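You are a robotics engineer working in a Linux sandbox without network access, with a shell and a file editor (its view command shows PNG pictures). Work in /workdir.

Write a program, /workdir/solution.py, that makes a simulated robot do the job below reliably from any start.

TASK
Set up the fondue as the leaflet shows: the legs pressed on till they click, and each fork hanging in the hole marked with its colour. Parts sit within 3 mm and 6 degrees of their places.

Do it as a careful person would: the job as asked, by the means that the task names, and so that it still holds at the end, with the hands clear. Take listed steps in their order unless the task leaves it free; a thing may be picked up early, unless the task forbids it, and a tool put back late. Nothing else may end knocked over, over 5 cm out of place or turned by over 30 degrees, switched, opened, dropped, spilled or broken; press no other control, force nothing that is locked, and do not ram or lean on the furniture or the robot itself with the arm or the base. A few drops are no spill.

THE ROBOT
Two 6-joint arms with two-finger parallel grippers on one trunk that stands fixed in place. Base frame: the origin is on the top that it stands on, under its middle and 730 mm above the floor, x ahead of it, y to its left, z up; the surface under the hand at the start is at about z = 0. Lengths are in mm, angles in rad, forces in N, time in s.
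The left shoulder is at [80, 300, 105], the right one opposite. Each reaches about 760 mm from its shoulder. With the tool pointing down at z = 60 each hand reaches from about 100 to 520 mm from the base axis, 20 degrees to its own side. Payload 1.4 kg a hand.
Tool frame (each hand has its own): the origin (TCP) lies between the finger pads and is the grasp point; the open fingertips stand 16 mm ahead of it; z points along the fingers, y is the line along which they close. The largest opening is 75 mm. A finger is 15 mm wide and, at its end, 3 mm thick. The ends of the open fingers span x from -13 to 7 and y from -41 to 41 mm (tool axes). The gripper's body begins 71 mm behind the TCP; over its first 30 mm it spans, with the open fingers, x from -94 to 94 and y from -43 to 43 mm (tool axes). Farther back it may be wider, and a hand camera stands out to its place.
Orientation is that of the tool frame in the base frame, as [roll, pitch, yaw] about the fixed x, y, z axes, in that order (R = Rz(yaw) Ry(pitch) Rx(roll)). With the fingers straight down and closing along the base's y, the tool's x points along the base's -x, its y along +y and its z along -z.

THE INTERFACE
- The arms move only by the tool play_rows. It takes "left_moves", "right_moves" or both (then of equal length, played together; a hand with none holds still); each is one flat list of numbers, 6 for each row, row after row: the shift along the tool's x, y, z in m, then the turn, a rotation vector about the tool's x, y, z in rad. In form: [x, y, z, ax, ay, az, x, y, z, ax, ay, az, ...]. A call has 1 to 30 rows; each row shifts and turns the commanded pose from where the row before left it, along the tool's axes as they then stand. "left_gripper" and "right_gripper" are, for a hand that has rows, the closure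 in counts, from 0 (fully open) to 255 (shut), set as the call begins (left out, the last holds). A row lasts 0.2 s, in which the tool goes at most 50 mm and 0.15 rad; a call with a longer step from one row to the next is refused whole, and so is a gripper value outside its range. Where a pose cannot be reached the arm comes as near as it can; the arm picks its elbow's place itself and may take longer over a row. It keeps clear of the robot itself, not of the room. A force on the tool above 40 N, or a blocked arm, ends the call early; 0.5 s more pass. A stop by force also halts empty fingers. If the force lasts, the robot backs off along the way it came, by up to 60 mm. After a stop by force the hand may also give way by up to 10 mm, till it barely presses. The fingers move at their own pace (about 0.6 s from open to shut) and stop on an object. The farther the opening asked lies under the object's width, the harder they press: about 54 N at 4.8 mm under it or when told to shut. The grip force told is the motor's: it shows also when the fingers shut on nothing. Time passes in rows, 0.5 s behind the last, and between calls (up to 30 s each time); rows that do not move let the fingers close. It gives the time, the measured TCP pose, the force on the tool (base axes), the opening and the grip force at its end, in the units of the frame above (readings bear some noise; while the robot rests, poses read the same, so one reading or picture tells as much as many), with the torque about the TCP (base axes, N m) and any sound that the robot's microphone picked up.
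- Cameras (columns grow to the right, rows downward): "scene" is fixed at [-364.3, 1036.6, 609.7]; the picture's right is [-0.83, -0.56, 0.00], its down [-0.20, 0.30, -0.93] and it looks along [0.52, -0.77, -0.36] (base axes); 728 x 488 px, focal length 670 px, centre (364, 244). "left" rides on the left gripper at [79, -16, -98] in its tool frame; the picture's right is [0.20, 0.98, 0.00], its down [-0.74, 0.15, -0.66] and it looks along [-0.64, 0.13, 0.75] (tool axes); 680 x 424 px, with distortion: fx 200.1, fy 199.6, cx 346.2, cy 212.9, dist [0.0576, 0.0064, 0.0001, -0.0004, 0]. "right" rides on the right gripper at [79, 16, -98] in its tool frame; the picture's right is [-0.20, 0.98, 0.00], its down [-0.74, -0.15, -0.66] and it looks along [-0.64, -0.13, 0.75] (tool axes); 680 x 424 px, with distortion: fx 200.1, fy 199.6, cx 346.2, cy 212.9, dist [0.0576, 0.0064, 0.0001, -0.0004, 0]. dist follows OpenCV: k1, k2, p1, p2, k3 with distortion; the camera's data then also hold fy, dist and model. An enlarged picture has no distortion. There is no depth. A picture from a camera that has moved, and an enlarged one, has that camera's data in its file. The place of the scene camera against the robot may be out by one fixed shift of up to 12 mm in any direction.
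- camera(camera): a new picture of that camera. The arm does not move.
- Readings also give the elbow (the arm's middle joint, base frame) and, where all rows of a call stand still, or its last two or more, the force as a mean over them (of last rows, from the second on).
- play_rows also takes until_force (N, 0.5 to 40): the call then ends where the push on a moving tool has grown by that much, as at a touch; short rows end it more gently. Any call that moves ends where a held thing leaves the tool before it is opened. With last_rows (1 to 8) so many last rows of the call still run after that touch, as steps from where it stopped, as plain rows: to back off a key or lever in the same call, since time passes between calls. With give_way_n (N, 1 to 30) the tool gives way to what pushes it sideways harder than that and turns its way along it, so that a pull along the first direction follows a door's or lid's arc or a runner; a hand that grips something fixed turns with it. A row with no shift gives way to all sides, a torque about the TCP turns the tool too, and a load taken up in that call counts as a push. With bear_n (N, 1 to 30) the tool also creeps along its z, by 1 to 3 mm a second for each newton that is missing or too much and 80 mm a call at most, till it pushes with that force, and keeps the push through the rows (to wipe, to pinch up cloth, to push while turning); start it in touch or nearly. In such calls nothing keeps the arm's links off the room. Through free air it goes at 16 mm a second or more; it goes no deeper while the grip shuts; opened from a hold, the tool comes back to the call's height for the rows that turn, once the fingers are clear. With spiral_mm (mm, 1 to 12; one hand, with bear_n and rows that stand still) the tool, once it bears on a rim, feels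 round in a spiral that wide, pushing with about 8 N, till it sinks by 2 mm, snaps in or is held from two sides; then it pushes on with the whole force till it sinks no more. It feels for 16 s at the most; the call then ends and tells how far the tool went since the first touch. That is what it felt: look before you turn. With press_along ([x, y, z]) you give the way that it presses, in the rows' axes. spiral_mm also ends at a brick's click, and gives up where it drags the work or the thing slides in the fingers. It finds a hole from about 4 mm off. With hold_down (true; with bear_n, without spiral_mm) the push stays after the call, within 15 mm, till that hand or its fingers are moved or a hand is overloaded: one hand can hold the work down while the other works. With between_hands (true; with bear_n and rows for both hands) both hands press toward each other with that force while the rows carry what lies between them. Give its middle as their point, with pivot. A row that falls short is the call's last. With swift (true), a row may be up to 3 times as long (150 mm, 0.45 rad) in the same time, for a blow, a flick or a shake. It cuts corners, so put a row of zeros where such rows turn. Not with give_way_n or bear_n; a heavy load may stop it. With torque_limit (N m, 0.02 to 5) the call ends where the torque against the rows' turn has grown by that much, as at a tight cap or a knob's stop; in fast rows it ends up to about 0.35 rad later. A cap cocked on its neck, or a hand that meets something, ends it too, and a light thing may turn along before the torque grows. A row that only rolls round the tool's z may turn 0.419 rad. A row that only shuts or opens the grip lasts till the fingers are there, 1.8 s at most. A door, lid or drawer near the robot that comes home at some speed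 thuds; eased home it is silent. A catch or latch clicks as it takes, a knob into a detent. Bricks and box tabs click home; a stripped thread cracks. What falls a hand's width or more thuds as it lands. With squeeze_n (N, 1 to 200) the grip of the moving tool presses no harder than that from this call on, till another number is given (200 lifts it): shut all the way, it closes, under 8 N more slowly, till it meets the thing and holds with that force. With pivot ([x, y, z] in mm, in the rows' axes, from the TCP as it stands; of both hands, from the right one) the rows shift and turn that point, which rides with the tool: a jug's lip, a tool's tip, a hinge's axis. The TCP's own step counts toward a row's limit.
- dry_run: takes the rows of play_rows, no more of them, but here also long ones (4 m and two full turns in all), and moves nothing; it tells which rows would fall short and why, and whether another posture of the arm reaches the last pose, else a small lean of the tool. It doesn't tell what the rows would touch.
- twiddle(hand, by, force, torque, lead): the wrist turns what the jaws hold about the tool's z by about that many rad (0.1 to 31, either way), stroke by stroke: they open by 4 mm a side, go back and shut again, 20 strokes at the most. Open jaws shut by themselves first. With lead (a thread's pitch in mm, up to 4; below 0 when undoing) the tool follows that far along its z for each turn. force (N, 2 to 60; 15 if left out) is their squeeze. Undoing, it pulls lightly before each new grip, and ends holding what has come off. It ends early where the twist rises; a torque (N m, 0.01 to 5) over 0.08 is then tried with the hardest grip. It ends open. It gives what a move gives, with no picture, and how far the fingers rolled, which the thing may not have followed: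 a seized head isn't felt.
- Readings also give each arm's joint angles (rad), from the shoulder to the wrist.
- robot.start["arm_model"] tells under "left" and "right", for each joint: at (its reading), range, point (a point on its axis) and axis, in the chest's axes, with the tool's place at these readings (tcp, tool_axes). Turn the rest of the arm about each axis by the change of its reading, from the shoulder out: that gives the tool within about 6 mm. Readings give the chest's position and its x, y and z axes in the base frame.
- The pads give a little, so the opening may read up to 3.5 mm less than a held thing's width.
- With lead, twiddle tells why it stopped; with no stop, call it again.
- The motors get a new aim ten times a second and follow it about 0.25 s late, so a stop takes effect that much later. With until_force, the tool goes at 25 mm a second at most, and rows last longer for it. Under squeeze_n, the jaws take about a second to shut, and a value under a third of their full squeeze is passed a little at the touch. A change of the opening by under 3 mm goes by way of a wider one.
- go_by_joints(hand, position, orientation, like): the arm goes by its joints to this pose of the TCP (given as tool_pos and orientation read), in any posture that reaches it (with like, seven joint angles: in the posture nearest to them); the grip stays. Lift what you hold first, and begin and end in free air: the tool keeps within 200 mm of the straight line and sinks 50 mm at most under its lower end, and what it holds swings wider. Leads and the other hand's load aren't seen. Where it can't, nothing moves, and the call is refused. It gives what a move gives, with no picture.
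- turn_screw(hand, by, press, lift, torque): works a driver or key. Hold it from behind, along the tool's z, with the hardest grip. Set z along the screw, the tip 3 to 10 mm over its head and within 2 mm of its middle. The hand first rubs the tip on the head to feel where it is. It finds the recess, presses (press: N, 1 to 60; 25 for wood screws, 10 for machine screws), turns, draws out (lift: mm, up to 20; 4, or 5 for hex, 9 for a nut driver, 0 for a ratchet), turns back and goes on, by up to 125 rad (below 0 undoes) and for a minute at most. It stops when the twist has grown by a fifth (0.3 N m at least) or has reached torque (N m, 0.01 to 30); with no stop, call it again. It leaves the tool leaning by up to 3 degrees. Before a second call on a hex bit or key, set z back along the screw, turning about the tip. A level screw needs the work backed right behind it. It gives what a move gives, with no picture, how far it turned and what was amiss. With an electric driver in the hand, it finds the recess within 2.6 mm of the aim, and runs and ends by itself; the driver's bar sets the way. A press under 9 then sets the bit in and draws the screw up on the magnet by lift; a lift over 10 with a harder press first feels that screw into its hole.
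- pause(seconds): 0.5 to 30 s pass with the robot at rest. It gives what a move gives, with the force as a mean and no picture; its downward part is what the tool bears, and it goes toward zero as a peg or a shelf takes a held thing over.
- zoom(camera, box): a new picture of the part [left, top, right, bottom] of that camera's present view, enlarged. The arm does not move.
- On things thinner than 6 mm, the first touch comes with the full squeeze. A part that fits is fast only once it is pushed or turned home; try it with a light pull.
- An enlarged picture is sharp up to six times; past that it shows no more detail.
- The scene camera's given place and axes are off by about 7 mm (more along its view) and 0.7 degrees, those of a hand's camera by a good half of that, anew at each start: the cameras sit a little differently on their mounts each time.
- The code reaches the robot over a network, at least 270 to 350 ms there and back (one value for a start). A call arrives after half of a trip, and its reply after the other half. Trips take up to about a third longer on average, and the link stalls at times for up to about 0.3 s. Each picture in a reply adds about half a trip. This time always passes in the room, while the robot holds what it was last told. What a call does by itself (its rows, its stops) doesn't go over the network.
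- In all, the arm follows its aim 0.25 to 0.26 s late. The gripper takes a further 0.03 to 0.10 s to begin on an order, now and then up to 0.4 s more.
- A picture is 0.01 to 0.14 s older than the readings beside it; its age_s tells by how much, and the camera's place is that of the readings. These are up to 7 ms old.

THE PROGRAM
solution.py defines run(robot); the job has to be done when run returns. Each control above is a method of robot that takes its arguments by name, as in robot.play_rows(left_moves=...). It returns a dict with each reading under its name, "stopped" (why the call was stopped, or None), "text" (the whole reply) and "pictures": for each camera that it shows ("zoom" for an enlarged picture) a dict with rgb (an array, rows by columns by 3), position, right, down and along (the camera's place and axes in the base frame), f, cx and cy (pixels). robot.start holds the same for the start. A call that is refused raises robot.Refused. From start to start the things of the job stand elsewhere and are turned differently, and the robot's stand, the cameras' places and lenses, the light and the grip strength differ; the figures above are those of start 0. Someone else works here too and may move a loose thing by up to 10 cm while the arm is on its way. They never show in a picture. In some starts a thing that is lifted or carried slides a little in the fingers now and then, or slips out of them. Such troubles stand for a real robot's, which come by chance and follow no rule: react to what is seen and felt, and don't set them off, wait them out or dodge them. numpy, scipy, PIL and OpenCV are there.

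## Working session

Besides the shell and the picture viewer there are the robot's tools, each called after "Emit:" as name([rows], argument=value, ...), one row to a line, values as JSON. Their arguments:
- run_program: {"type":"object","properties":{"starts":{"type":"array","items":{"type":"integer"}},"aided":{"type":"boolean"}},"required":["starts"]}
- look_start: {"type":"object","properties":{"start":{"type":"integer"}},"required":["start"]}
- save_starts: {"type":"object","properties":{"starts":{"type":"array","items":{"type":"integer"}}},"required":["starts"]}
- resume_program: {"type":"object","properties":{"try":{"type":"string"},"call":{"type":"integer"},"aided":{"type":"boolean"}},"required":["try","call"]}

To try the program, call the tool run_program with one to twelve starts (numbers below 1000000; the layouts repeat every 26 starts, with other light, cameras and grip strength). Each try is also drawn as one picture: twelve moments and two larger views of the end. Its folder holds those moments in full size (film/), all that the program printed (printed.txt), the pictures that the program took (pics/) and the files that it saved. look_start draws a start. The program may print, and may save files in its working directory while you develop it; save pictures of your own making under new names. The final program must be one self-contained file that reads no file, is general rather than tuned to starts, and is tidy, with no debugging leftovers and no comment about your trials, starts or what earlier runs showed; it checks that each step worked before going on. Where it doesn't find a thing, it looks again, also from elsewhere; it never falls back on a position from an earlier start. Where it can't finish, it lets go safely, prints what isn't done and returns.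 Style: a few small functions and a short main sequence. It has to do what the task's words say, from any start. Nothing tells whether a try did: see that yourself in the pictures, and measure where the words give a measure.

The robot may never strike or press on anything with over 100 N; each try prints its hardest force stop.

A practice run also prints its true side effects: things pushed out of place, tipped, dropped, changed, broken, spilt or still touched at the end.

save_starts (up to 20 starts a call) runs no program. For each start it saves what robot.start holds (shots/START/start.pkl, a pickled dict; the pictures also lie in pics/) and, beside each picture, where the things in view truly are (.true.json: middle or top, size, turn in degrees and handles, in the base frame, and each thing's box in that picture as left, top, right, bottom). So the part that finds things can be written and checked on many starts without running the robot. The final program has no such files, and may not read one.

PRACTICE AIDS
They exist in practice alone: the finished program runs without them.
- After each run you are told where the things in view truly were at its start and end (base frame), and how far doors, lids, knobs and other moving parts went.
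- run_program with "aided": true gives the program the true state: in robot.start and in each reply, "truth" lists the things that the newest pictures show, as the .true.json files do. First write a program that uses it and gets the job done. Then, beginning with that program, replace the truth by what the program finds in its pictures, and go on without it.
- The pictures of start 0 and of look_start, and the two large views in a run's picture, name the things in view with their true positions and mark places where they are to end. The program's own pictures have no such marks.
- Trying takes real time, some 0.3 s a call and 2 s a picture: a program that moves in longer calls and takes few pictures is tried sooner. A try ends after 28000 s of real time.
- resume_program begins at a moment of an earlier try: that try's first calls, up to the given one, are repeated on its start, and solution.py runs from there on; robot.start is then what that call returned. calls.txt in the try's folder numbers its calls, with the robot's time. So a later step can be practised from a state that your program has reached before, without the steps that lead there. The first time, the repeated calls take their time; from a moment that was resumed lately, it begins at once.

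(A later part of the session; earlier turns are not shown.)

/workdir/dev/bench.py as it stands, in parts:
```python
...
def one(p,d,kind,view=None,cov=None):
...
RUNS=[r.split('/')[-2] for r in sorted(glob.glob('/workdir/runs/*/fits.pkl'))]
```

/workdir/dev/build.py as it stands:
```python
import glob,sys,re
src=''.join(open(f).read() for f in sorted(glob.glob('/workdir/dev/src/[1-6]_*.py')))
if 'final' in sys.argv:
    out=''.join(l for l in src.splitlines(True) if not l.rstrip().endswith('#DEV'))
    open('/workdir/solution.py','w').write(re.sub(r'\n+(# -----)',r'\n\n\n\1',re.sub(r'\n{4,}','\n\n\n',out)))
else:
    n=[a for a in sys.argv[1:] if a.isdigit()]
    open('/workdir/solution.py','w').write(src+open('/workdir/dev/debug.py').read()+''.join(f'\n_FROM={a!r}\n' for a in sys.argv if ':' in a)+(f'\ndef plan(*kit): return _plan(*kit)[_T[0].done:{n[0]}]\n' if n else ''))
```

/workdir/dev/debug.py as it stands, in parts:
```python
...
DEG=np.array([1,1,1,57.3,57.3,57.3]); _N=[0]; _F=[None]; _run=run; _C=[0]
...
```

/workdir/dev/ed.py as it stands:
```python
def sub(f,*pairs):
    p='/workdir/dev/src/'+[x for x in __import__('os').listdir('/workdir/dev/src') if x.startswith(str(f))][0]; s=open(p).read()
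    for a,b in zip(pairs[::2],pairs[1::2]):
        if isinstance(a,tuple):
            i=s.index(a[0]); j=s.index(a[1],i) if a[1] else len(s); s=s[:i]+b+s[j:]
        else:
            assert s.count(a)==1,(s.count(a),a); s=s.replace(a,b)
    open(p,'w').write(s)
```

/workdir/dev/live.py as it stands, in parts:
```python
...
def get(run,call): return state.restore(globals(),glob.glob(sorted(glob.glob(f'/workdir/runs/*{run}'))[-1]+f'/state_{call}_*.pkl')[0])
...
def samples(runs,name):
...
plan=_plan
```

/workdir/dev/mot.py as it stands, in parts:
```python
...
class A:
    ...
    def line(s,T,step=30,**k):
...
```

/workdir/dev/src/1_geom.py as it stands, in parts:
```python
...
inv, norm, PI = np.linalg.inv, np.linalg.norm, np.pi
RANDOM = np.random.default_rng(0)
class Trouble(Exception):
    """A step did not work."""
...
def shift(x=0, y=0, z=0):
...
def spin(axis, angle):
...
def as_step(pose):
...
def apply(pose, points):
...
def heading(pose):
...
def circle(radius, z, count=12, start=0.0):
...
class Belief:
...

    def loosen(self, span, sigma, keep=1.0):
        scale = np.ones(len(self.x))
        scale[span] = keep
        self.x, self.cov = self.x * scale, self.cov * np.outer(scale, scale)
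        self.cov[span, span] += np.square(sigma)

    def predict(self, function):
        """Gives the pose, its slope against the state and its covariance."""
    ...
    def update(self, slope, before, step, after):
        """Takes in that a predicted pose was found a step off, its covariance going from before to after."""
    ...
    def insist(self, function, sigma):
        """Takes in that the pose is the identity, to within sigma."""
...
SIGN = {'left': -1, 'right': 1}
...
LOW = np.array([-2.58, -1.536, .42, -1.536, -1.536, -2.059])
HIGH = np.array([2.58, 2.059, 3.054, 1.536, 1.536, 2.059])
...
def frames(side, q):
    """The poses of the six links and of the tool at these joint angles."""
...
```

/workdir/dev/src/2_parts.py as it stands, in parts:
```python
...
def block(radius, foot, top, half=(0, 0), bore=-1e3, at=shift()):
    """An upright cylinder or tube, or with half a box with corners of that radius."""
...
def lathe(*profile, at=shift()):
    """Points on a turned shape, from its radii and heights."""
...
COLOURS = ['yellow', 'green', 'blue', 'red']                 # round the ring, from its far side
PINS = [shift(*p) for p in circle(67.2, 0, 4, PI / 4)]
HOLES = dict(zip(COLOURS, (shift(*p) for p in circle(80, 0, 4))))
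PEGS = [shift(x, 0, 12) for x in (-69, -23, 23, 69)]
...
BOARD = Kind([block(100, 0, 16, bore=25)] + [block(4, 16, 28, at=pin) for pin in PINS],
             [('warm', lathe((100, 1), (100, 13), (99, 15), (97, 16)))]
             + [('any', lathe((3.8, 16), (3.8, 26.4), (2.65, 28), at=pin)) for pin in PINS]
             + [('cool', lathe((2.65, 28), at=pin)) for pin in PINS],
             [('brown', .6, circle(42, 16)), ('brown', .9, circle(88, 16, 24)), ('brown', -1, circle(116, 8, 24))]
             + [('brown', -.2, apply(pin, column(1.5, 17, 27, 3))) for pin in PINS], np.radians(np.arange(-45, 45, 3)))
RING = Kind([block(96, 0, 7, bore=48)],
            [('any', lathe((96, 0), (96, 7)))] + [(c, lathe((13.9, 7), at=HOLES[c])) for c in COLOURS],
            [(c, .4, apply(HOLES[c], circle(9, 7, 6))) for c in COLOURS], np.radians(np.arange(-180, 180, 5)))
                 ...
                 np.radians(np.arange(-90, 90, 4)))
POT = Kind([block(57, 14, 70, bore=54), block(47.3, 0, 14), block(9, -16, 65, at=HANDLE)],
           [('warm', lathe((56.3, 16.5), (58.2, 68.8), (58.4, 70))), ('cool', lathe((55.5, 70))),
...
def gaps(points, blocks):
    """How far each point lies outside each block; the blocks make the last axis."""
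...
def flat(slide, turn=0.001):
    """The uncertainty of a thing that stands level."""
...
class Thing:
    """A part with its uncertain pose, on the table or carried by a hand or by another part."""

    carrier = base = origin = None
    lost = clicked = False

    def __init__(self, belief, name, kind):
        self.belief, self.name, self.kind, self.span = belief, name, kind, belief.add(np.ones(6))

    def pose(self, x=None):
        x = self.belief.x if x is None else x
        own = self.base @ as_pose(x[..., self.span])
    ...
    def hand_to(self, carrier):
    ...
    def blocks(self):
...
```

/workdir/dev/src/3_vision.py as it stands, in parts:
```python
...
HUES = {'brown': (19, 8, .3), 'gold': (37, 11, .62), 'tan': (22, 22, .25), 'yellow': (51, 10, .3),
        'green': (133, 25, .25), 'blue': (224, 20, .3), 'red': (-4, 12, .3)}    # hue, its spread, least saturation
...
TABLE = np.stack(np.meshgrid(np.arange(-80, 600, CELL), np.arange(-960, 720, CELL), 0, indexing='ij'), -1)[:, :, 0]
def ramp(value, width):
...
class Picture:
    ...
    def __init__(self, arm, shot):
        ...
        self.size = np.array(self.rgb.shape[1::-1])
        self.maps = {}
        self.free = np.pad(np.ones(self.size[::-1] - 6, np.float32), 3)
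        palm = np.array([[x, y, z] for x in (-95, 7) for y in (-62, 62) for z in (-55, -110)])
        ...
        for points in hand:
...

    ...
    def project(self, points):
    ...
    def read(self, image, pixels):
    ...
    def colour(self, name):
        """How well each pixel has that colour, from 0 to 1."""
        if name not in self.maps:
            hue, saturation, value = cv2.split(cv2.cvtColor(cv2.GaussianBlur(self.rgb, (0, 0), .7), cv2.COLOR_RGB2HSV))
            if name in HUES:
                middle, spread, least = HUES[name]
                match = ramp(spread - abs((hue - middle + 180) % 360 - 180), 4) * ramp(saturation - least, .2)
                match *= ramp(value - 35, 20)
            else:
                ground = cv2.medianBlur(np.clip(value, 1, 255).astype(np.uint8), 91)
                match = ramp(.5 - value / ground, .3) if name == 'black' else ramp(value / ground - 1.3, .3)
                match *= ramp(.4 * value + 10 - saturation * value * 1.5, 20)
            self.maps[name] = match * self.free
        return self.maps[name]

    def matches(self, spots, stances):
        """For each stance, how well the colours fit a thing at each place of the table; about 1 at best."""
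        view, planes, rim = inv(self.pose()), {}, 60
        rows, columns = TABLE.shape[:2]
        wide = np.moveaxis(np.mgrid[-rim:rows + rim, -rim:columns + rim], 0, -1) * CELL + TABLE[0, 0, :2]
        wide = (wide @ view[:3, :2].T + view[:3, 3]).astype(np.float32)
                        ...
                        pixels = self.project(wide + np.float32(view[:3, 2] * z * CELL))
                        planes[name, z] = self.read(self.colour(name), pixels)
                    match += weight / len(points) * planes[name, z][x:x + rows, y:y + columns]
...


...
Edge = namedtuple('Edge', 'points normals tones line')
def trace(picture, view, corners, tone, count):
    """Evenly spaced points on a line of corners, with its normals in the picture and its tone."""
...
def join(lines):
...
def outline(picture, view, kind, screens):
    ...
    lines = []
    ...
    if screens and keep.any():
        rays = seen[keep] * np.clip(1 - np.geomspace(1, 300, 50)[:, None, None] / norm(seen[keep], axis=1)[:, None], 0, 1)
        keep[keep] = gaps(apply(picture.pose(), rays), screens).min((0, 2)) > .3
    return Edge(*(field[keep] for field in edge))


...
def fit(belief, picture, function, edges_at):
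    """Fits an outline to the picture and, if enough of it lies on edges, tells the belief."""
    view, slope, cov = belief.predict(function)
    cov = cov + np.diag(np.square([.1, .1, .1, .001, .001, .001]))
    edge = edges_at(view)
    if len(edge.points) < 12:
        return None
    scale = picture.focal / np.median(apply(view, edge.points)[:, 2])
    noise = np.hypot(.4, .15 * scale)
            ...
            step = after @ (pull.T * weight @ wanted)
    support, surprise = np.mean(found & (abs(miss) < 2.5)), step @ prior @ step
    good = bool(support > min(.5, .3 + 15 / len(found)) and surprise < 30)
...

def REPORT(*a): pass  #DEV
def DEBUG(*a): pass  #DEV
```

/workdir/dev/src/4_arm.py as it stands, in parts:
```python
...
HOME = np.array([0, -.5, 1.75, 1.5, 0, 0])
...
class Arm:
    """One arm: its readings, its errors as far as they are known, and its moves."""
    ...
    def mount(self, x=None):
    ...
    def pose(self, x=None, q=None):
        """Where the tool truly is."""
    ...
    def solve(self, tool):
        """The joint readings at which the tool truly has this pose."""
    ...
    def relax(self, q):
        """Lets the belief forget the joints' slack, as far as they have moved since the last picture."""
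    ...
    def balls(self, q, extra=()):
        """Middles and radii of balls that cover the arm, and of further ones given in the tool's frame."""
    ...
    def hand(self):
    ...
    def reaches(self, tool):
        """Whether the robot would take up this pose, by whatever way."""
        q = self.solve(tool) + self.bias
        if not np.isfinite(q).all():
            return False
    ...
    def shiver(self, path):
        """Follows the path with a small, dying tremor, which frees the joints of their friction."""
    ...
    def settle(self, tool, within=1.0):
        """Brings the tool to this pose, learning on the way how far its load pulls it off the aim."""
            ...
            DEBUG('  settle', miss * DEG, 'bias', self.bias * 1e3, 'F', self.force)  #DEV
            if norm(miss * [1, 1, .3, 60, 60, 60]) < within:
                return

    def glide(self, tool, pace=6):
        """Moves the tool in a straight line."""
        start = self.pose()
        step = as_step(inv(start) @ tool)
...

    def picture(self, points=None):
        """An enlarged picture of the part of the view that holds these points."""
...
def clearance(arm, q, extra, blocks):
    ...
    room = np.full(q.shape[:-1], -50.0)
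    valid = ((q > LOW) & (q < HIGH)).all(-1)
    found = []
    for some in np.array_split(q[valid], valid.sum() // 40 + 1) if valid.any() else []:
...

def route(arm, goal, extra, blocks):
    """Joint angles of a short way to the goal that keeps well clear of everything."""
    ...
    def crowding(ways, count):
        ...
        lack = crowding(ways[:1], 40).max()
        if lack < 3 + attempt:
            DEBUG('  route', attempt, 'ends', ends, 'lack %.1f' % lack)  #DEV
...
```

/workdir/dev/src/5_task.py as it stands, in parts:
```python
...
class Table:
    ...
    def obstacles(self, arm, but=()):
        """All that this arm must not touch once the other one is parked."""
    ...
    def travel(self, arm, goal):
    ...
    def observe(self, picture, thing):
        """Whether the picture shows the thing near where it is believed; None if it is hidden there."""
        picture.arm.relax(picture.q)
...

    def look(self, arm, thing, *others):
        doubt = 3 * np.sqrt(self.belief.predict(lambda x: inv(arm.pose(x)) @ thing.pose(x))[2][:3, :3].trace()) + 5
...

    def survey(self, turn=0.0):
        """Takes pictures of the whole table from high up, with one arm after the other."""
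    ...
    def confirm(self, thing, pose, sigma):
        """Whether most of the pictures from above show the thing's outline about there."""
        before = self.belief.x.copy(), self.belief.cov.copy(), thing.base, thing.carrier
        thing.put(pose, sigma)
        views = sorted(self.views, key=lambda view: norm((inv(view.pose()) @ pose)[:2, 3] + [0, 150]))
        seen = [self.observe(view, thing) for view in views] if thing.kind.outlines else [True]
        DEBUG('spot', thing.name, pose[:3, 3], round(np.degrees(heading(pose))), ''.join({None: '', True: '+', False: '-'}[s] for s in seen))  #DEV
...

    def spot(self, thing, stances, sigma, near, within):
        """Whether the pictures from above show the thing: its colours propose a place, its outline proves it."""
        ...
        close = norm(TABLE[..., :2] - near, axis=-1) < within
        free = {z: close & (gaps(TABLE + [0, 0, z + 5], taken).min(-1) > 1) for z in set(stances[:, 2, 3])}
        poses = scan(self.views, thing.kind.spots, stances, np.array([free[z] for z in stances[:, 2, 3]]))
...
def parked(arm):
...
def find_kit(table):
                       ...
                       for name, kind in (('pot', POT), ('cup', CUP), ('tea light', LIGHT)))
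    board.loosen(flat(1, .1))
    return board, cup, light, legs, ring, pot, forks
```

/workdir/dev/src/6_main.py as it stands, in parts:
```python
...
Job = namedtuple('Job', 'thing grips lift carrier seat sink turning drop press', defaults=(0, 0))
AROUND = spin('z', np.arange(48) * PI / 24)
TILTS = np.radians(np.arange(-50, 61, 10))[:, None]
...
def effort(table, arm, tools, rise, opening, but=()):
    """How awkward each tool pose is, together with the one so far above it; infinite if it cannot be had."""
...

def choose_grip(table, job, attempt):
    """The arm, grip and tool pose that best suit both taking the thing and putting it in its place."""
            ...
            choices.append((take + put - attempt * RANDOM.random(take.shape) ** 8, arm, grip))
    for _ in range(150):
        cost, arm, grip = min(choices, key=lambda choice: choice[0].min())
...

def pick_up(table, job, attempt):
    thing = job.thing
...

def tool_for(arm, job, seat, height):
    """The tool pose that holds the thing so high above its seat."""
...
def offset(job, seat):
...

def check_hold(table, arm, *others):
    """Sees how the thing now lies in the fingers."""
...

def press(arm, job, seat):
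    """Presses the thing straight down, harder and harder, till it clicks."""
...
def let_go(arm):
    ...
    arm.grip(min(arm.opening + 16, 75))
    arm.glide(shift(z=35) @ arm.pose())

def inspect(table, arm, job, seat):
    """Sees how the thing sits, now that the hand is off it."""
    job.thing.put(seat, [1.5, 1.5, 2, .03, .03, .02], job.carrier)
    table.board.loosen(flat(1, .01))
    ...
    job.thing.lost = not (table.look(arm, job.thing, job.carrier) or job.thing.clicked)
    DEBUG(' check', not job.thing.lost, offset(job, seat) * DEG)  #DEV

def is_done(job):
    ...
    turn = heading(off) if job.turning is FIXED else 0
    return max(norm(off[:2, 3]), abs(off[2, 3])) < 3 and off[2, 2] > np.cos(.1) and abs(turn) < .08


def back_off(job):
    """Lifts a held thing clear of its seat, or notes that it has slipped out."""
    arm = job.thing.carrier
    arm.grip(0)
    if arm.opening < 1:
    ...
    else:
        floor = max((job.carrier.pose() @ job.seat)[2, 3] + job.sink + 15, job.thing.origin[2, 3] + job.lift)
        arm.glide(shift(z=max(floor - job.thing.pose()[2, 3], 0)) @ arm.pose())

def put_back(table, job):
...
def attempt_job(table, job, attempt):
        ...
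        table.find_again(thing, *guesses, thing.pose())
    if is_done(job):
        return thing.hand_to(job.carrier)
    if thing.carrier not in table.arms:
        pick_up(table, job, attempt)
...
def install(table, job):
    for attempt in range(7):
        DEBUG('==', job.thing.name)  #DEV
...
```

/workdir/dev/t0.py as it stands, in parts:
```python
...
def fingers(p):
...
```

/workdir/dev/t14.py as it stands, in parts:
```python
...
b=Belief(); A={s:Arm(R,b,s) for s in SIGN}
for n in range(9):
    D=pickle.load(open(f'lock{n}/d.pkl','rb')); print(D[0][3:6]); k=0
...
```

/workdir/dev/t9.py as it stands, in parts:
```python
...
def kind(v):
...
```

View /workdir/dev/v.png

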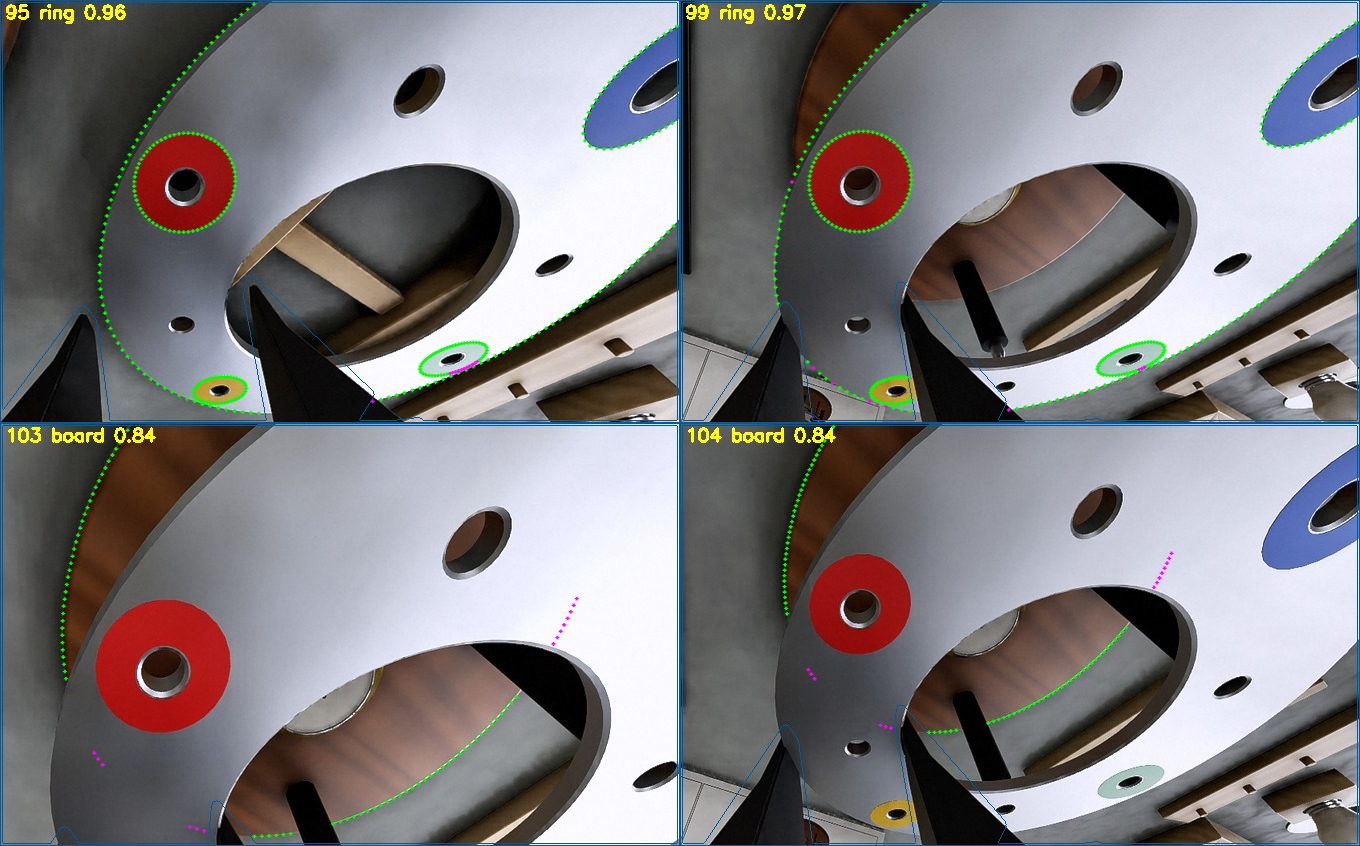

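```bash
cd /workdir/dev; cat bench.py harvest.py; ls /workdir/runs/*/fits.pkl; df -h /workdir | tail -1
```

```text
import live; from live import *
class B1:
    def __init__(s,view,cov): s.view,s.cov=view,cov
    def predict(s,f): return s.view,np.eye(6),s.cov
    def update(s,sl,c,step,after): s.view=s.view@as_pose(step); s.cov=after
last={}
def rep(picture,view,step,edge,offset,ok,support,surprise,good,scale): last.update(a=(picture,view,step,edge,offset,ok),support=support,surprise=surprise,view=view@as_pose(step[:6]))
live.REPORT=rep
def one(p,d,kind,view=None,cov=None):
    view=d['before'] if view is None else view; b=B1(view,d['cov'] if cov is None else cov); last.clear()
    scr=d['screens']+[core(k._replace(pose=d['camera']@view@k.pose)) for k in kind.blocks]
    return fit(b,p,None,lambda v:outline(p,v,kind,scr)),dict(last)
def bench(S,kind,sig,far=25,label=''):
    rng=np.random.default_rng(1); sup=[];dev=[];fal=[];out=[]
    for p,d in S:
        ok,r=one(p,d,kind)
        if ok is None: continue
        sup.append(r['support']); out.append((r['support'],d['run'],d['n'],r['a']))
        ok2,r2=one(p,d,kind,r['view']@as_pose(rng.normal(size=6)*sig),d['cov']+np.diag(np.square(sig)))
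        if ok2 is not None: dev.append(abs(as_step(inv(r['view'])@r2['view']))*DEG)
        a=rng.uniform(0,7); ok3,r3=one(p,d,kind,r['view']@shift(far*np.cos(a),far*np.sin(a)))
        if ok3 is not None: fal.append(r3['support'])
    f=lambda v,q:np.round(np.percentile(v,q,axis=0),2).tolist()
    print(label,len(sup),'support',f(sup,[0,5,25,50]),'false',f(fal,[50,90,100]),'dev75',f(dev,75),'dev95',f(dev,95))
    return sorted(out,key=lambda o:o[0])
def show(out,n=4,**k): print([o[:3] for o in out[:n]]); sheet([overlay(*o[3]) for o in out[:n]],**k)
RUNS=[r.split('/')[-2] for r in sorted(glob.glob('/workdir/runs/*/fits.pkl'))]
"""harvest RUN...: replays tries and stores every close fit (picture, predicted view, covariance, result, screens)."""
import sys,os,glob,tempfile,pickle,cv2,numpy as np; sys.path.insert(0,'/workdir/dev')
from rec import load
for run in sys.argv[1:]:
    r=sorted(glob.glob('/workdir/runs/*'+run))[-1]; L=load(r+'/log.pkl'); it=iter(L[1:]); out=[]
    class Fake:
        start=L[0][2]; Refused=KeyError
        def __getattr__(s,n):
            def f(**k):
                m,_,rep=next(it); assert m==n,(m,n); return rep
            return f
    g={'__name__':'x'}; os.chdir(tempfile.mkdtemp()); exec(open(r+'/solution.py').read(),g); old=g['Table'].observe
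    def observe(t,p,thing,*a,**k):
        f=lambda x: np.linalg.inv(p.pose(x))@thing.pose(x); v0,_,cov=t.belief.predict(f); ok=old(t,p,thing,*a,**k)
        if p not in t.views and ok is not None:
            out.append(dict(n=g['_N'][0],name=thing.name,png=cv2.imencode('.png',p.rgb.clip(0,255).round().astype(np.uint8))[1],free=np.packbits(p.free>0),focal=p.focal,centre=p.centre,before=v0,cov=cov,view=f(t.belief.x),camera=p.pose(),ok=ok,held=p.arm.held is thing,screens=[tuple(b) for b in t.blocks([thing])]))
        return ok
    g['Table'].observe=observe; g['run'](Fake()); pickle.dump(out,open(r+'/fits.pkl','wb')); os.chdir('/workdir/dev'); print(run,len(out))
/workdir/runs/018_start26/fits.pkl
/workdir/runs/018_start28/fits.pkl
/workdir/runs/018_start29/fits.pkl
/workdir/runs/018_start4/fits.pkl
/workdir/runs/022_start28/fits.pkl
/workdir/runs/022_start31/fits.pkl
/workdir/runs/022_start33/fits.pkl
/workdir/runs/022_start34/fits.pkl
/workdir/runs/022_start35/fits.pkl
/workdir/runs/022_start39/fits.pkl
/workdir/runs/022_start41/fits.pkl
/workdir/runs/022_start48/fits.pkl
/workdir/runs/022_start50/fits.pkl
/workdir/runs/022_start51/fits.pkl
/dev/vda        252G  5.9G   76G   8% /
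```

```bash
cd /workdir/dev; (python3 harvest.py 026_start53 026_start57 026_start59 026_start62 026_start63 | grep ^026) & (python3 harvest.py 026_start61 026_start64 026_start66 026_start75 026_start60 | grep ^026); wait
cat > b6.py <<'E'
from bench import *
R=[r for r in RUNS if r.startswith('026')]
def score(S,kind,label):
    out=[]
    for p,d in S:
        ok,r=one(p,d,kind,d['view'],np.diag(np.square([1,1,1,.005,.005,.005])))
        if ok: 
            pic,view,step,edge,off,good=r['a']; out.append(np.mean(np.where(good,np.minimum((off-step[6])**2,1),1)))
    print(label,len(out),'%.4f'%np.mean(out),flush=True)
live.roam=lambda *a:np.zeros(6)
import itertools
S=list(itertools.islice((s for s in samples(R,'ring') if s[1]['held']),0,200,2))
for rh,rp,z in [(80,13.9,7),(80.5,13.9,7),(81,13.9,7),(81,14,7),(81,14,7.3),(81,14,7.6),(81.5,14,7.3),(80,14,7.3)]:
    score(S,RING._replace(outlines=[RING.outlines[0]]+[(c,lathe((rp,z),at=shift(*p))) for c,p in zip(COLOURS,circle(rh,0,4))]),(rh,rp,z))
S=list(itertools.islice((s for s in samples(R,'board') if s[1]['n']<45),0,400,4))
for rp in (66.6,67.2,67.6,68,68.4):
    P=[shift(*p) for p in circle(rp,0,4,PI/4)]
    score(S,BOARD._replace(outlines=[BOARD.outlines[0]]+[('any', lathe((3.8, 16), (3.8, 26.4), (2.65, 28), at=pin)) for pin in P]+[('cool', lathe((2.65, 28), at=pin)) for pin in P]),rp)
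E
python3 b6.py
```

```text
026_start61 105
026_start64 172
026_start66 178
026_start75 72
026_start60 123
026_start53 119
026_start57 161
026_start59 158
026_start62 69
026_start63 143
(80, 13.9, 7) 16 0.1706
(80.5, 13.9, 7) 16 0.2912
(81, 13.9, 7) 16 0.4478
(81, 14, 7) 16 0.4647
(81, 14, 7.3) 16 0.5061
(81, 14, 7.6) 16 0.5144
(81.5, 14, 7.3) 16 0.5738
(80, 14, 7.3) 16 0.2392
66.6 32 0.4169
67.2 33 0.3764
67.6 33 0.3312
68 33 0.3009
68.4 33 0.3833
```

```bash
cd /workdir/dev; python3 - <<'E'
s=open('b6.py').read(); s=s[:s.index('S=list')]+'''S=list(itertools.islice((s for s in samples(R,'ring') if s[1]['held']),0,200,2))+list(itertools.islice((s for s in samples(R,'ring') if not s[1]['held']),0,400,14))
for R0,rh,rp,z,f in [(96,80,13.9,7,0),(97,81,14,7,0),(97.2,81,14,7,0),(97.5,81,14,7,0),(97,81,14,6.7,0),(97.2,81,14,7,-.5),(97.2,81,14,7,.5),(97.2,81,14.2,7,0),(97.2,81,14,7.3,0)]:
    score(S,RING._replace(outlines=[('any', lathe((R0, f), (R0, 7)))]+[(c,lathe((rp,z),at=shift(*p))) for c,p in zip(COLOURS,circle(rh,0,4))]),(R0,rh,rp,z,f))
'''
open('b7.py','w').write(s)
E
python3 b7.py
```

```text
(96, 80, 13.9, 7, 0) 28 0.2069
(97, 81, 14, 7, 0) 28 0.2233
(97.2, 81, 14, 7, 0) 28 0.2127
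(97.5, 81, 14, 7, 0) 28 0.2908
(97, 81, 14, 6.7, 0) 27 0.2361
(97.2, 81, 14, 7, -0.5) 28 0.2228
(97.2, 81, 14, 7, 0.5) 28 0.2182
(97.2, 81, 14.2, 7, 0) 27 0.2358
(97.2, 81, 14, 7.3, 0) 27 0.2208
```

```bash
cd /workdir/dev; cat > b7.py <<'E'
from bench import *
import itertools
R=[r for r in RUNS if r.startswith('026')]
S=list(itertools.islice((s for s in samples(R,'ring') if not s[1]['held'] and s[1]['ok'] and (s[1]['camera']@s[1]['view'])[2,3]<30),0,400,1))
g=np.moveaxis(np.mgrid[-525:526,-525:526],0,-1)/5; P=np.dstack([g,np.full(g.shape[:2],7.)]); acc=0;w=0
for p,d in S:
    px=p.project(apply(d['view'],P.reshape(-1,3)).reshape(P.shape)); f=p.read(p.free,px)[...,None]; im=p.read(p.rgb,px); acc=acc+im*f; w=w+f
im=(acc/(w+1e-3)).astype(np.uint8)[...,::-1].copy()
for a in circle(68,0,4,PI/4).tolist()+circle(80,0,4).tolist(): cv2.circle(im,(int((525+a[0]*5)*8),int((525+a[1]*5)*8)),7*5*8,(0,255,0),1,cv2.LINE_AA,3)
cv2.imwrite('v.png',np.vstack([np.hstack([cv2.resize(cv2.getRectSubPix(im,(100,100),(525+a[0]*5,525+a[1]*5)),None,fx=3,fy=3) for a in C]) for C in (circle(68,0,4,PI/4),circle(80,0,4))])); print(len(S))
E
python3 b7.py
```

```text
24
```

View /workdir/dev/v.png

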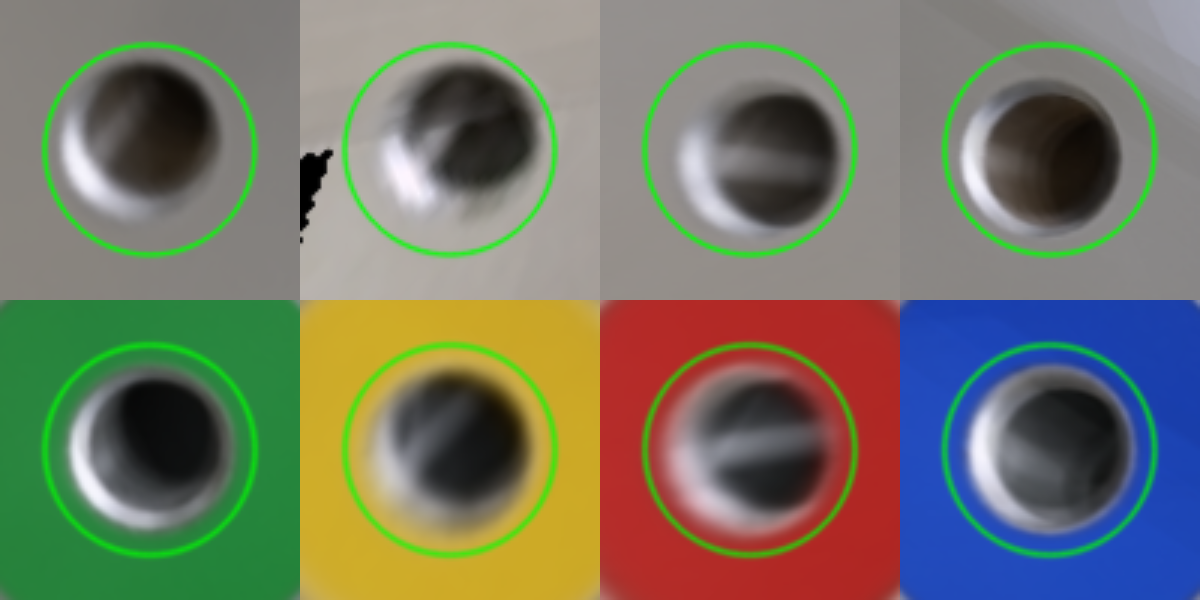

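```bash
cd /workdir/dev; cp -r src src_026; cat > e.py <<'E'
from ed import sub
sub(1,'''    def loosen(self, span, sigma, keep=1.0):''','''    def saved(self):
        return self.x.copy(), self.cov.copy()

    def restore(self, saved):
        self.x, self.cov = (field.copy() for field in saved)

    def loosen(self, span, sigma, keep=1.0):''')
sub(2,'circle(67.2, 0, 4','circle(68, 0, 4','circle(80, 0, 4)','circle(81, 0, 4)',
 'block(96, 0, 7, bore=48)','block(97, 0, 7, bore=48.5)',"lathe((96, 0), (96, 7)))] + [(c, lathe((13.9, 7)","lathe((97.2, 0), (97.2, 7)))] + [(c, lathe((14, 7)",
 'block(57, 14, 70, bore=54), block(47.3, 0, 14)','block(57, 42, 70, bore=54), block(57, 14, 42), block(47.3, 0, 14)')
sub(3,"        self.maps = {}\n","",
('        if name not in self.maps:','    def matches'),'''        hue, saturation, value = cv2.split(cv2.cvtColor(cv2.GaussianBlur(self.rgb, (0, 0), .7), cv2.COLOR_RGB2HSV))
        if name in HUES:
            middle, spread, least = HUES[name]
            match = ramp(spread - abs((hue - middle + 180) % 360 - 180), 4) * ramp(saturation - least, .2)
            return match * ramp(value - 35, 20) * self.free
        ground = cv2.medianBlur(np.clip(value, 1, 255).astype(np.uint8), 91)
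        match = ramp(.5 - value / ground, .3) if name == 'black' else ramp(value / ground - 1.3, .3)
        return match * ramp(.4 * value + 10 - saturation * value * 1.5, 20) * self.free

''',
"        rows, columns = TABLE.shape[:2]\n","        colours = {name: self.colour(name) for name in {spot[0] for spot in spots}}\n        rows, columns = TABLE.shape[:2]\n",
"self.read(self.colour(name), pixels)","self.read(colours[name], pixels)",
('        rays = seen[keep]','    return Edge(*(field[keep]'),'''        along = np.geomspace(1, 300, 60)[:, None]
        rays = seen[keep] * np.clip(1 - along / norm(seen[keep], axis=1), 0, 1)[..., None]
        keep[keep] = (gaps(apply(picture.pose(), rays), screens).min(-1) > .3 + .015 * along).all(0)
''',
'''    """Fits an outline to the picture and, if enough of it lies on edges, tells the belief."""
''','''    """Fits an outline to the picture and gives the evidence for it: above 0 if it fits, 0 if it is hidden.

    A fit that holds is told to the belief.
    """
''',
'''    if len(edge.points) < 12:
        return None
    scale''','''    if len(edge.points) < 12:
        return 0
    scale''','''            return None
''','''            return 0
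''',
('    support, surprise = ','def REPORT'),'''    votes = np.where(edge.tones.any(-1), 1, .5)
    support, surprise = np.average(found & (abs(miss) < 2.5), weights=votes), step @ prior @ step
    evidence = votes.sum() * (support * (surprise < 30) - min(.5, .3 + 15 / len(found)))
    REPORT(picture, view, step, edge, offset, found & (abs(miss) < 2.5), support, surprise, evidence > 0, scale)  #DEV
    if evidence > 0:
        belief.update(slope, cov, step[:6], after[:6, :6])
    return evidence


''')
sub(4,'''        q = self.solve(tool)
        for _ in range(4):''','''        q, before = self.solve(tool), (self.bias, self.idle_bias)
        for _ in range(4):''',
'''< within:
                return
''','''< within:
                return
        if miss[2] > 2.5 or norm(miss[:2]) > 6:
            self.bias, self.idle_bias = before
            raise Trouble('something is in the way')
''',
'''    def picture(self''','''    def rise(self, height, pace=6):
        self.glide(shift(z=max(height, 0)) @ self.pose(), pace)

    def picture(self''',
'''    valid = ((q > LOW) & (q < HIGH)).all(-1)
''','''    wrist_ahead = frames(arm.side, q * [0, 1, 1, 1, 0, 0])[4][..., 0, 3] > 95
    valid = ((q > LOW) & (q < HIGH)).all(-1) & wrist_ahead
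''')
sub(5,'''"""Whether the picture shows the thing near where it is believed; None if it is hidden there."""''','''"""The evidence that the picture shows the thing near where it is believed."""''',
('    def look(self','    def survey'),'''    def close_up(self, arm, thing):
        arm.relax(arm.q)
        doubt = 3 * np.sqrt(self.belief.predict(lambda x: inv(arm.pose(x)) @ thing.pose(x))[2][:3, :3].trace()) + 7
        points = apply(thing.pose(), np.vstack([points[::6] for _, points in thing.kind.outlines]))
        return arm.picture(np.vstack([points + way * doubt for way in np.r_[np.eye(3), -np.eye(3)]]))

    def sees(self, picture, things, mover, slides):
        """Whether the picture shows the things; a larger slide of the mover counts only if it fits clearly better."""
        before, trials = self.belief.saved(), []
        for rank, sigma in enumerate(slides):
            self.belief.restore(before)
            mover.loosen(sigma)
            trials.append((sum(self.observe(picture, thing) for thing in things) * .87 ** rank, self.belief.saved()))
        evidence, best = max(trials, key=lambda trial: trial[0])
        DEBUG('  sees', mover.name, [round(trial[0]) for trial in trials], 'SLID' if evidence > max(trials[0][0], 0) else '')  #DEV
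        if evidence > 0:
            self.belief.restore(best)
        return evidence > 0

''',
'before = self.belief.x.copy(), self.belief.cov.copy(), thing.base, thing.carrier','before, place = self.belief.saved(), (thing.base, thing.carrier)',
('        seen = [self.observe(view','    def spot'),'''        seen = np.sign([self.observe(view, thing) for view in views] if thing.kind.outlines else [1])
        DEBUG('spot', thing.name, pose[:3, 3], round(np.degrees(heading(pose))), ''.join(['', '+', '-'][int(s)] for s in seen))  #DEV
        if seen.sum() <= 0:
            self.belief.restore(before)
            thing.base, thing.carrier = place
        return seen.sum() > 0

''',
"free = {z: close & (gaps(TABLE + [0, 0, z + 5], taken).min(-1) > 1) for z in set(stances[:, 2, 3])}",
"free = {z: close & [gaps(row + [0, 0, z + 5], taken).min(-1) > 1 for row in TABLE] for z in set(stances[:, 2, 3])}")
sub(6,
('def choose_grip','    for _ in range(150)'),'''def blindness(table, arm, job, tools):
    """How badly the camera would see the mouth of the seat from each tool pose."""
    cameras, mouth = tools @ arm.mount(), (job.carrier.pose() @ job.seat @ shift(z=job.sink))[:3, 3]
    seen = apply(inv(cameras), mouth[None])[..., 0, :]
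    rays = np.linspace(mouth, cameras[..., :3, 3], 21)[2:9]
    room = gaps(rays, [b._replace(bore=-1e3) for b in table.blocks([job.thing])]).min((0, -1))
    return 5 * (-seen[..., 1] / seen[..., 2] - .6).clip(0) + 3 * ramp(3 - room, 8)


def placing_effort(table, arm, job, tools, width):
    hover = job.sink + HOVER
    return (effort(table, arm, tools, hover, width + 14, [job.thing])
            + blindness(table, arm, job, shift(z=hover) @ tools))


def choose_grip(table, job, attempt):
    """The arm, grip and tool pose that best suit both taking the thing and putting it in its place."""
    choices = []
    for arm in table.arms:
        for grip in job.grips:
            take = effort(table, arm, job.thing.pose() @ grip.holds, job.lift, grip.opening)
            put = placing_effort(table, arm, job, job.carrier.pose() @ job.seat @ grip.holds, grip.width)
            put = np.min([np.roll(put, -i, 1) + cost for i, cost in enumerate(job.turning)], 0)
            choices.append((take + put - attempt * RANDOM.random(take.shape) ** 8, arm, grip))
''',
"AROUND = spin(","HOVER = 14                                                   # how far above the mouth of its seat a thing arrives\nAROUND = spin(",
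('def pick_up','def tool_for'),'''def grasp(table, arm, thing, grip, hold):
    """Comes down on the thing, looking at it on the way, and shuts the fingers on it."""
    thing.loosen(flat(3, .03))
    for height in (20, 0, None):
        if table.observe(table.close_up(arm, thing), thing) <= 0:
            thing.lost = True
            raise Trouble('it is not where it was')
        if height is not None:
            arm.glide(shift(z=height + 2) @ thing.pose() @ hold)
            arm.settle(shift(z=height) @ thing.pose() @ hold, 2.5 if height else 1.4)
    DEBUG(' at grasp', as_step(inv(thing.pose() @ hold) @ arm.pose()) * DEG)  #DEV
    arm.grip(0)
    DEBUG(' opening', arm.opening)  #DEV
    if not max(1, grip.width - 4.5) < arm.opening < grip.width + 4:
        arm.grip(grip.opening)
        raise Trouble('the grip missed it')
    arm.held, thing.origin = thing, thing.pose()
    thing.hand_to(arm)
    thing.loosen([1, 1, .5, .02, .02, .02])
    if len(thing.kind.turns) == 1:                           # the fingers centre a round thing
        table.belief.insist(lambda x: inv(thing.pose(x) @ hold) @ arm.pose(x), [9, .15, 9, .004, 1, .004])


def pick_up(table, job, attempt):
    arm, grip, hold = choose_grip(table, job, attempt)
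    above = shift(z=job.lift) @ job.thing.pose() @ hold
    table.travel(arm, arm.solve(above))
    try:
        grasp(table, arm, job.thing, grip, hold)
    finally:
        arm.rise((above - arm.pose())[2, 3], 3)


''',
('def check_hold','def press'),'''def check_hold(table, arm):
    """Sees how the thing now lies in the fingers."""
    picture = table.close_up(arm, arm.held)
    if not table.sees(picture, [arm.held], arm.held, SLIDES):
        raise Trouble('it cannot be seen in the fingers')
    return picture


def check_board(table, arm, job):
    """Sees just where the board stands, by its own outline and by those of the parts on it."""
    parts = [thing for thing in table.things if thing.installed and thing is not job.carrier]
    parts.sort(key=lambda thing: -thing.kind.blocks[0].radius)
    if not table.sees(table.close_up(arm, job.carrier), [job.carrier, *parts], table.board, [flat(.3, .003), flat(6, .06)]):
        table.board.lost = True
        raise Trouble('the board is not where it was')


def line_up(table, arm, job):
    """Carries the thing to just above its seat, till the camera shows it in line."""
    check_hold(table, arm)
    seats = job.seat @ AROUND
    cost = placing_effort(table, arm, job, tool_for(arm, job, seats, 0), arm.opening)
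    seat = seats[np.argmin(np.minimum(cost, 50) + job.turning)]
    table.travel(arm, arm.solve(tool_for(arm, job, seat, job.sink + HOVER)))
    for gap in (HOVER, 4, 4, 4, 4):
        arm.settle(tool_for(arm, job, seat, job.sink + gap), 1 if gap < HOVER else 2.5)
        picture = check_hold(table, arm)
        check_board(table, arm, job)
        table.observe(picture, job.carrier)
        miss = offset(job, seat)
        DEBUG(' hover', miss * DEG)  #DEV
        if gap < HOVER and norm(miss * [1, 1, .2, 30, 30, 10]) < 1:
            break
    if norm(miss[:2]) > 2.5:
        raise Trouble('it does not come in line')
    return seat


def push_in(arm, job, seat):
    """Lowers the thing into its seat in short steps, each of which has to arrive."""
    arm.heard = ''
    for height in np.r_[np.arange(job.sink - 5, job.drop + 4, -12), job.drop]:
        arm.shiver(np.linspace(arm.q, arm.solve(tool_for(arm, job, seat, height - 2)), 10))
        miss = offset(job, seat)
        DEBUG(' down to', height, miss * DEG, 'F', arm.force)  #DEV
        if miss[2] > min(height + 4.5, job.sink - 2.7) or norm(miss[:2]) > (3 if job.press else 6):
            raise Trouble('it does not go into its seat')
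        if job.press:
            return press(arm, job, seat)


''',
"    arm.glide(shift(z=35) @ arm.pose())","    arm.rise(35)",
('    job.thing.put(seat, [1.5','    DEBUG(\' check'),'''    job.thing.put(seat, [1.5, 1.5, 2, .03, .03, .06], job.carrier)
    job.thing.lost = not job.thing.clicked
    check_board(table, arm, job)
    if table.observe(table.close_up(arm, job.thing), job.thing) > 0:
        job.thing.lost = False
''',
"abs(turn) < .08","abs(turn) < .065",
"arm.glide(shift(z=max(floor - job.thing.pose()[2, 3], 0)) @ arm.pose())","arm.rise(floor - job.thing.pose()[2, 3])",
"job.sink + 15, job.thing.origin","job.sink + HOVER, job.thing.origin",
'''        back_off(job)
''','''        back_off(job)
    if thing.carrier in table.arms and attempt % 3 == 0:
        put_back(table, job)
''',
'''        if is_done(job):
            return True''','''        if is_done(job):
            job.thing.installed = True
            return True''',"range(7)","range(9)",
"TILTS =","SLIDES = [[.2, .2, .2, .003, .003, .04], [1, 1, 6, .01, .01, .04], [6, 6, 6, .1, .1, .1]]    # of a thing in the fingers\nTILTS =")
sub(2,"lost = clicked = False","lost = clicked = installed = False")
sub(5,"    board.loosen(flat(1, .1))\n","    board.loosen(flat(1, .1))\n    board.installed = True\n")
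E
python3 e.py; python3 build.py; cat > t22.py <<'E'
from live import *
import live
t=get('026_start58',90); job=plan(*t.kit)[t.done]; arm=t.arms[0]; Arm.allows=lambda s,p:True
for a in t.arms: a.q=parked(a)
arm.opening=54
names=['fixed%d'%i for i in range(len(t.fixed))]+[th.name for th in t.things for b in th.kind.blocks]+['feet']*2+['other']*14
for th in t.things: print(th.name,th.pose()[:2,3],end='; ')
for best in ((9,41),(8,39),(9,40),(9,42)):
    goal=arm.solve(shift(z=30)@job.thing.pose()@job.grips[0].holds[best]); B=t.obstacles(arm); print('\n',goal*57.3)
    for dz in (0,10,30,60,100):
        q=arm.solve(shift(z=30+dz)@job.thing.pose()@job.grips[0].holds[best]); m,r=arm.balls(q[None],arm.hand()); g=gaps(m[0,2:],B)-r[2:,None]; k=np.unravel_index(g.argmin(),g.shape); print(dz,names[k[1]],k[0]+2,'%.1f'%g.min(),end=' | ')
    for i in range(3):
        t0=time.time()
        try: route(arm,goal,arm.hand(),B)
        except Trouble as e: print(e)
    print(time.time()-t0)
E
python3 t22.py
```

```text
board [224.6 115.7]; ring [250.1 349.7]; leaflet [488. 168.]; yellow fork [228.9 -54.4]; green fork [360.7 -48.7]; blue fork [272.7 -52.6]; red fork [316.7 -50.6]; peg board [307.6 524.7]; leg [238.7 522.2]; leg [284.6 523.8]; leg [330.6 525.5]; leg [376.6 527.1]; fork holder [294.7 -51.5]; ring rest [250.1 349.7]; pot [ 348.2 -188.5]; cup [224.1 116.2]; tea light [  30.3 -176.8]; 
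 [-101.6   27.3   89.8   32.3  -30.2  -38.7]
0 feet 42 9.4 | 10 other 10 11.6 | 30 other 10 -2.7 | 60 other 10 -9.1 | 100 other 10 -9.1 | there is no clear way
there is no clear way
there is no clear way
1.426581859588623

 [-97.3  30.1  82.6  39.2 -15.6 -23.6]
0 other 10 6.0 | 10 other 10 -1.6 | 30 other 10 -15.6 | 60 other 10 -18.3 | 100 other 10 -18.2 |   route 9 ends [64.  6.] lack 11.1
  route 9 ends [64.  6.] lack 9.7
  route 9 ends [64.  6.] lack 11.1
0.8070337772369385

 [-100.5   25.    93.8   27.   -25.8  -30.6]
0 feet 42 11.9 | 10 other 10 14.7 | 30 other 10 3.0 | 60 other 10 -0.8 | 100 other 10 -0.8 | there is no clear way
there is no clear way
there is no clear way
2.4107954502105713

 [-102.5   30.1   84.9   38.8  -34.1  -47.2]
0 feet 42 6.7 | 10 feet 41 9.9 | 30 other 10 -6.4 | 60 other 10 -17.5 | 100 other 10 -17.5 | there is no clear way
  route 14 ends [64.   6.7] lack 16.8
there is no clear way
2.235708475112915
```

```bash
cd /workdir/dev; cat > e.py <<'E'
from ed import sub
sub(5,"return HOME - [.7 * SIGN[arm.side], 0, 0, 0, 0, 0]","return HOME + [-.7 * SIGN[arm.side], .5, -.5, 0, 0, 0]")
E
python3 e.py; echo 'print(arm.pose(q=parked(arm))[:3,3],arm.pose(q=HOME)[:3,3])' >> t22.py; python3 t22.py | tail -n +2
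```

```text
 [-101.6   27.3   89.8   32.3  -30.2  -38.7]
0 feet 42 9.4 | 10 feet 41 12.4 | 30 feet 35 20.8 | 60 fixed2 8 29.9 | 100 fixed2 8 39.7 | there is no clear way
there is no clear way
there is no clear way
2.741729497909546

 [-97.3  30.1  82.6  39.2 -15.6 -23.6]
0 feet 42 13.1 | 10 feet 42 16.9 | 30 fixed2 22 21.2 | 60 fixed2 22 19.1 | 100 fixed2 22 18.7 | there is no clear way
  route 14 ends [83.9 13.1] lack 16.7
there is no clear way
1.9127788543701172

 [-100.5   25.    93.8   27.   -25.8  -30.6]
0 feet 42 11.9 | 10 feet 41 14.8 | 30 feet 35 22.5 | 60 fixed2 22 29.2 | 100 fixed2 22 24.1 |   route 2 ends [83.9 11.9] lack 4.2
there is no clear way
there is no clear way
1.914933681488037

 [-102.5   30.1   84.9   38.8  -34.1  -47.2]
0 feet 42 6.7 | 10 feet 41 9.9 | 30 feet 29 19.2 | 60 fixed2 8 26.1 | 100 fixed2 8 35.3 | there is no clear way
there is no clear way
there is no clear way
1.942572832107544
[271.7 484.6 261.9] [210.9 298.1 228. ]
```

```bash
cd /workdir/dev; cat > t23.py <<'E'
from live import *
import live,inspect as I
src=open('/workdir/dev/src/4_arm.py').read(); src=src[src.index('def route'):].replace("        if lack < 3 + attempt:","        c=crowding(ways[:1],40)[0]; print(attempt,'%.1f %.1f'%(lack,crowding(ways[:1],10).max()),c.argmax(),end=' | ')\n        if lack < 3 + attempt:")
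exec(src)
t=get('026_start58',90); job=plan(*t.kit)[t.done]; arm=t.arms[0]; Arm.allows=lambda s,p:True
for a in t.arms: a.q=parked(a)
arm.opening=54
goal=arm.solve(shift(z=30)@job.thing.pose()@job.grips[0].holds[9,41]); B=t.obstacles(arm)
for i in range(2):
        try: route(arm,goal,arm.hand(),B)
        except Trouble as e: print(e)
E
python3 t23.py
```

```text
0 40.6 40.6 92 | 1 16.4 8.8 118 | 2 18.5 0.0 118 | 3 19.4 0.0 118 | 4 21.6 0.0 118 | 5 21.6 0.0 118 | 6 21.6 0.0 118 | 7 24.6 0.0 118 | 8 23.1 0.0 118 | 9 23.5 0.0 118 | 10 23.8 0.0 118 | 11 23.7 0.0 119 | 12 21.6 0.0 119 | 13 21.6 0.0 119 | 14 26.7 0.0 118 | 15 24.1 0.0 118 | there is no clear way
0 40.6 40.6 92 | 1 26.1 0.1 118 | 2 26.1 0.1 118 | 3 25.1 0.0 118 | 4 23.7 0.0 118 | 5 25.0 0.0 118 | 6 25.0 0.0 118 | 7 25.0 0.0 118 | 8 22.6 0.0 118 | 9 22.6 0.0 118 | 10 22.6 0.0 118 | 11 24.1 0.0 118 | 12 25.0 0.0 118 | 13 25.0 0.0 118 | 14 25.0 0.0 118 | 15 26.1 0.0 118 | there is no clear way
```

```bash
cd /workdir/dev; cat > e.py <<'E'
from ed import sub
sub(4,"        q = np.moveaxis(np.linspace(ways[:, :-1], ways[:, 1:], count, False), 0, 2).reshape(len(ways), -1, 6)\n",
"        q = np.array([stations(way, count) for way in ways])\n",
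"def route(",'''def stations(way, count):
    """Postures along a way, closest together near its ends."""
    length = np.r_[0, np.cumsum(norm(np.diff(way, axis=0), axis=1) + 1e-9)]
    at = length[-1] * np.sin(np.linspace(0, PI / 2, count)) ** 2
    return np.stack([np.interp(at, length, angles) for angles in way.T], -1)


def route(''',"crowding(ways[:1], 40)","crowding(ways[:1], 140)","crowding(ways, 10)","crowding(ways, 32 + attempt)",
"lack < 3 + attempt:","lack < 3 + .7 * attempt:","for attempt in range(16):","for attempt in range(22):")
E
python3 e.py;  python3 t22.py | tail -n +2 | cut -c1-200; python3 build.py
```

```text
 [-101.6   27.3   89.8   32.3  -30.2  -38.7]
0 feet 42 9.4 | 10 feet 41 12.4 | 30 feet 35 20.8 | 60 fixed2 8 29.9 | 100 fixed2 8 39.7 |   route 5 ends [83.9  9.4] lack 2.6
  route 3 ends [83.9  9.4] lack 3.1
  route 3 ends [83.9  9.4] lack 3.9
0.5644211769104004

 [-97.3  30.1  82.6  39.2 -15.6 -23.6]
0 feet 42 13.1 | 10 feet 42 16.9 | 30 fixed2 22 21.2 | 60 fixed2 22 19.1 | 100 fixed2 22 18.7 |   route 5 ends [83.9 13.1] lack 3.5
  route 5 ends [83.9 13.1] lack 1.3
  route 7 ends [83.9 13.1] lack 0.5
1.3966124057769775

 [-100.5   25.    93.8   27.   -25.8  -30.6]
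0 feet 42 11.9 | 10 feet 41 14.8 | 30 feet 35 22.5 | 60 fixed2 22 29.2 | 100 fixed2 22 24.1 |   route 5 ends [83.9 11.9] lack 4.8
  route 7 ends [83.9 11.9] lack 7.0
  route 3 ends [83.9 11.9] lack 4.2
0.5573382377624512

 [-102.5   30.1   84.9   38.8  -34.1  -47.2]
0 feet 42 6.7 | 10 feet 41 9.9 | 30 feet 29 19.2 | 60 fixed2 8 26.1 | 100 fixed2 8 35.3 |   route 6 ends [83.9  6.7] lack 5.8
  route 5 ends [83.9  6.7] lack 1.9
  route 6 ends [83.9  6.7] lack 1.6
1.274632215499878
[271.7 484.6 261.9] [210.9 298.1 228. ]
```

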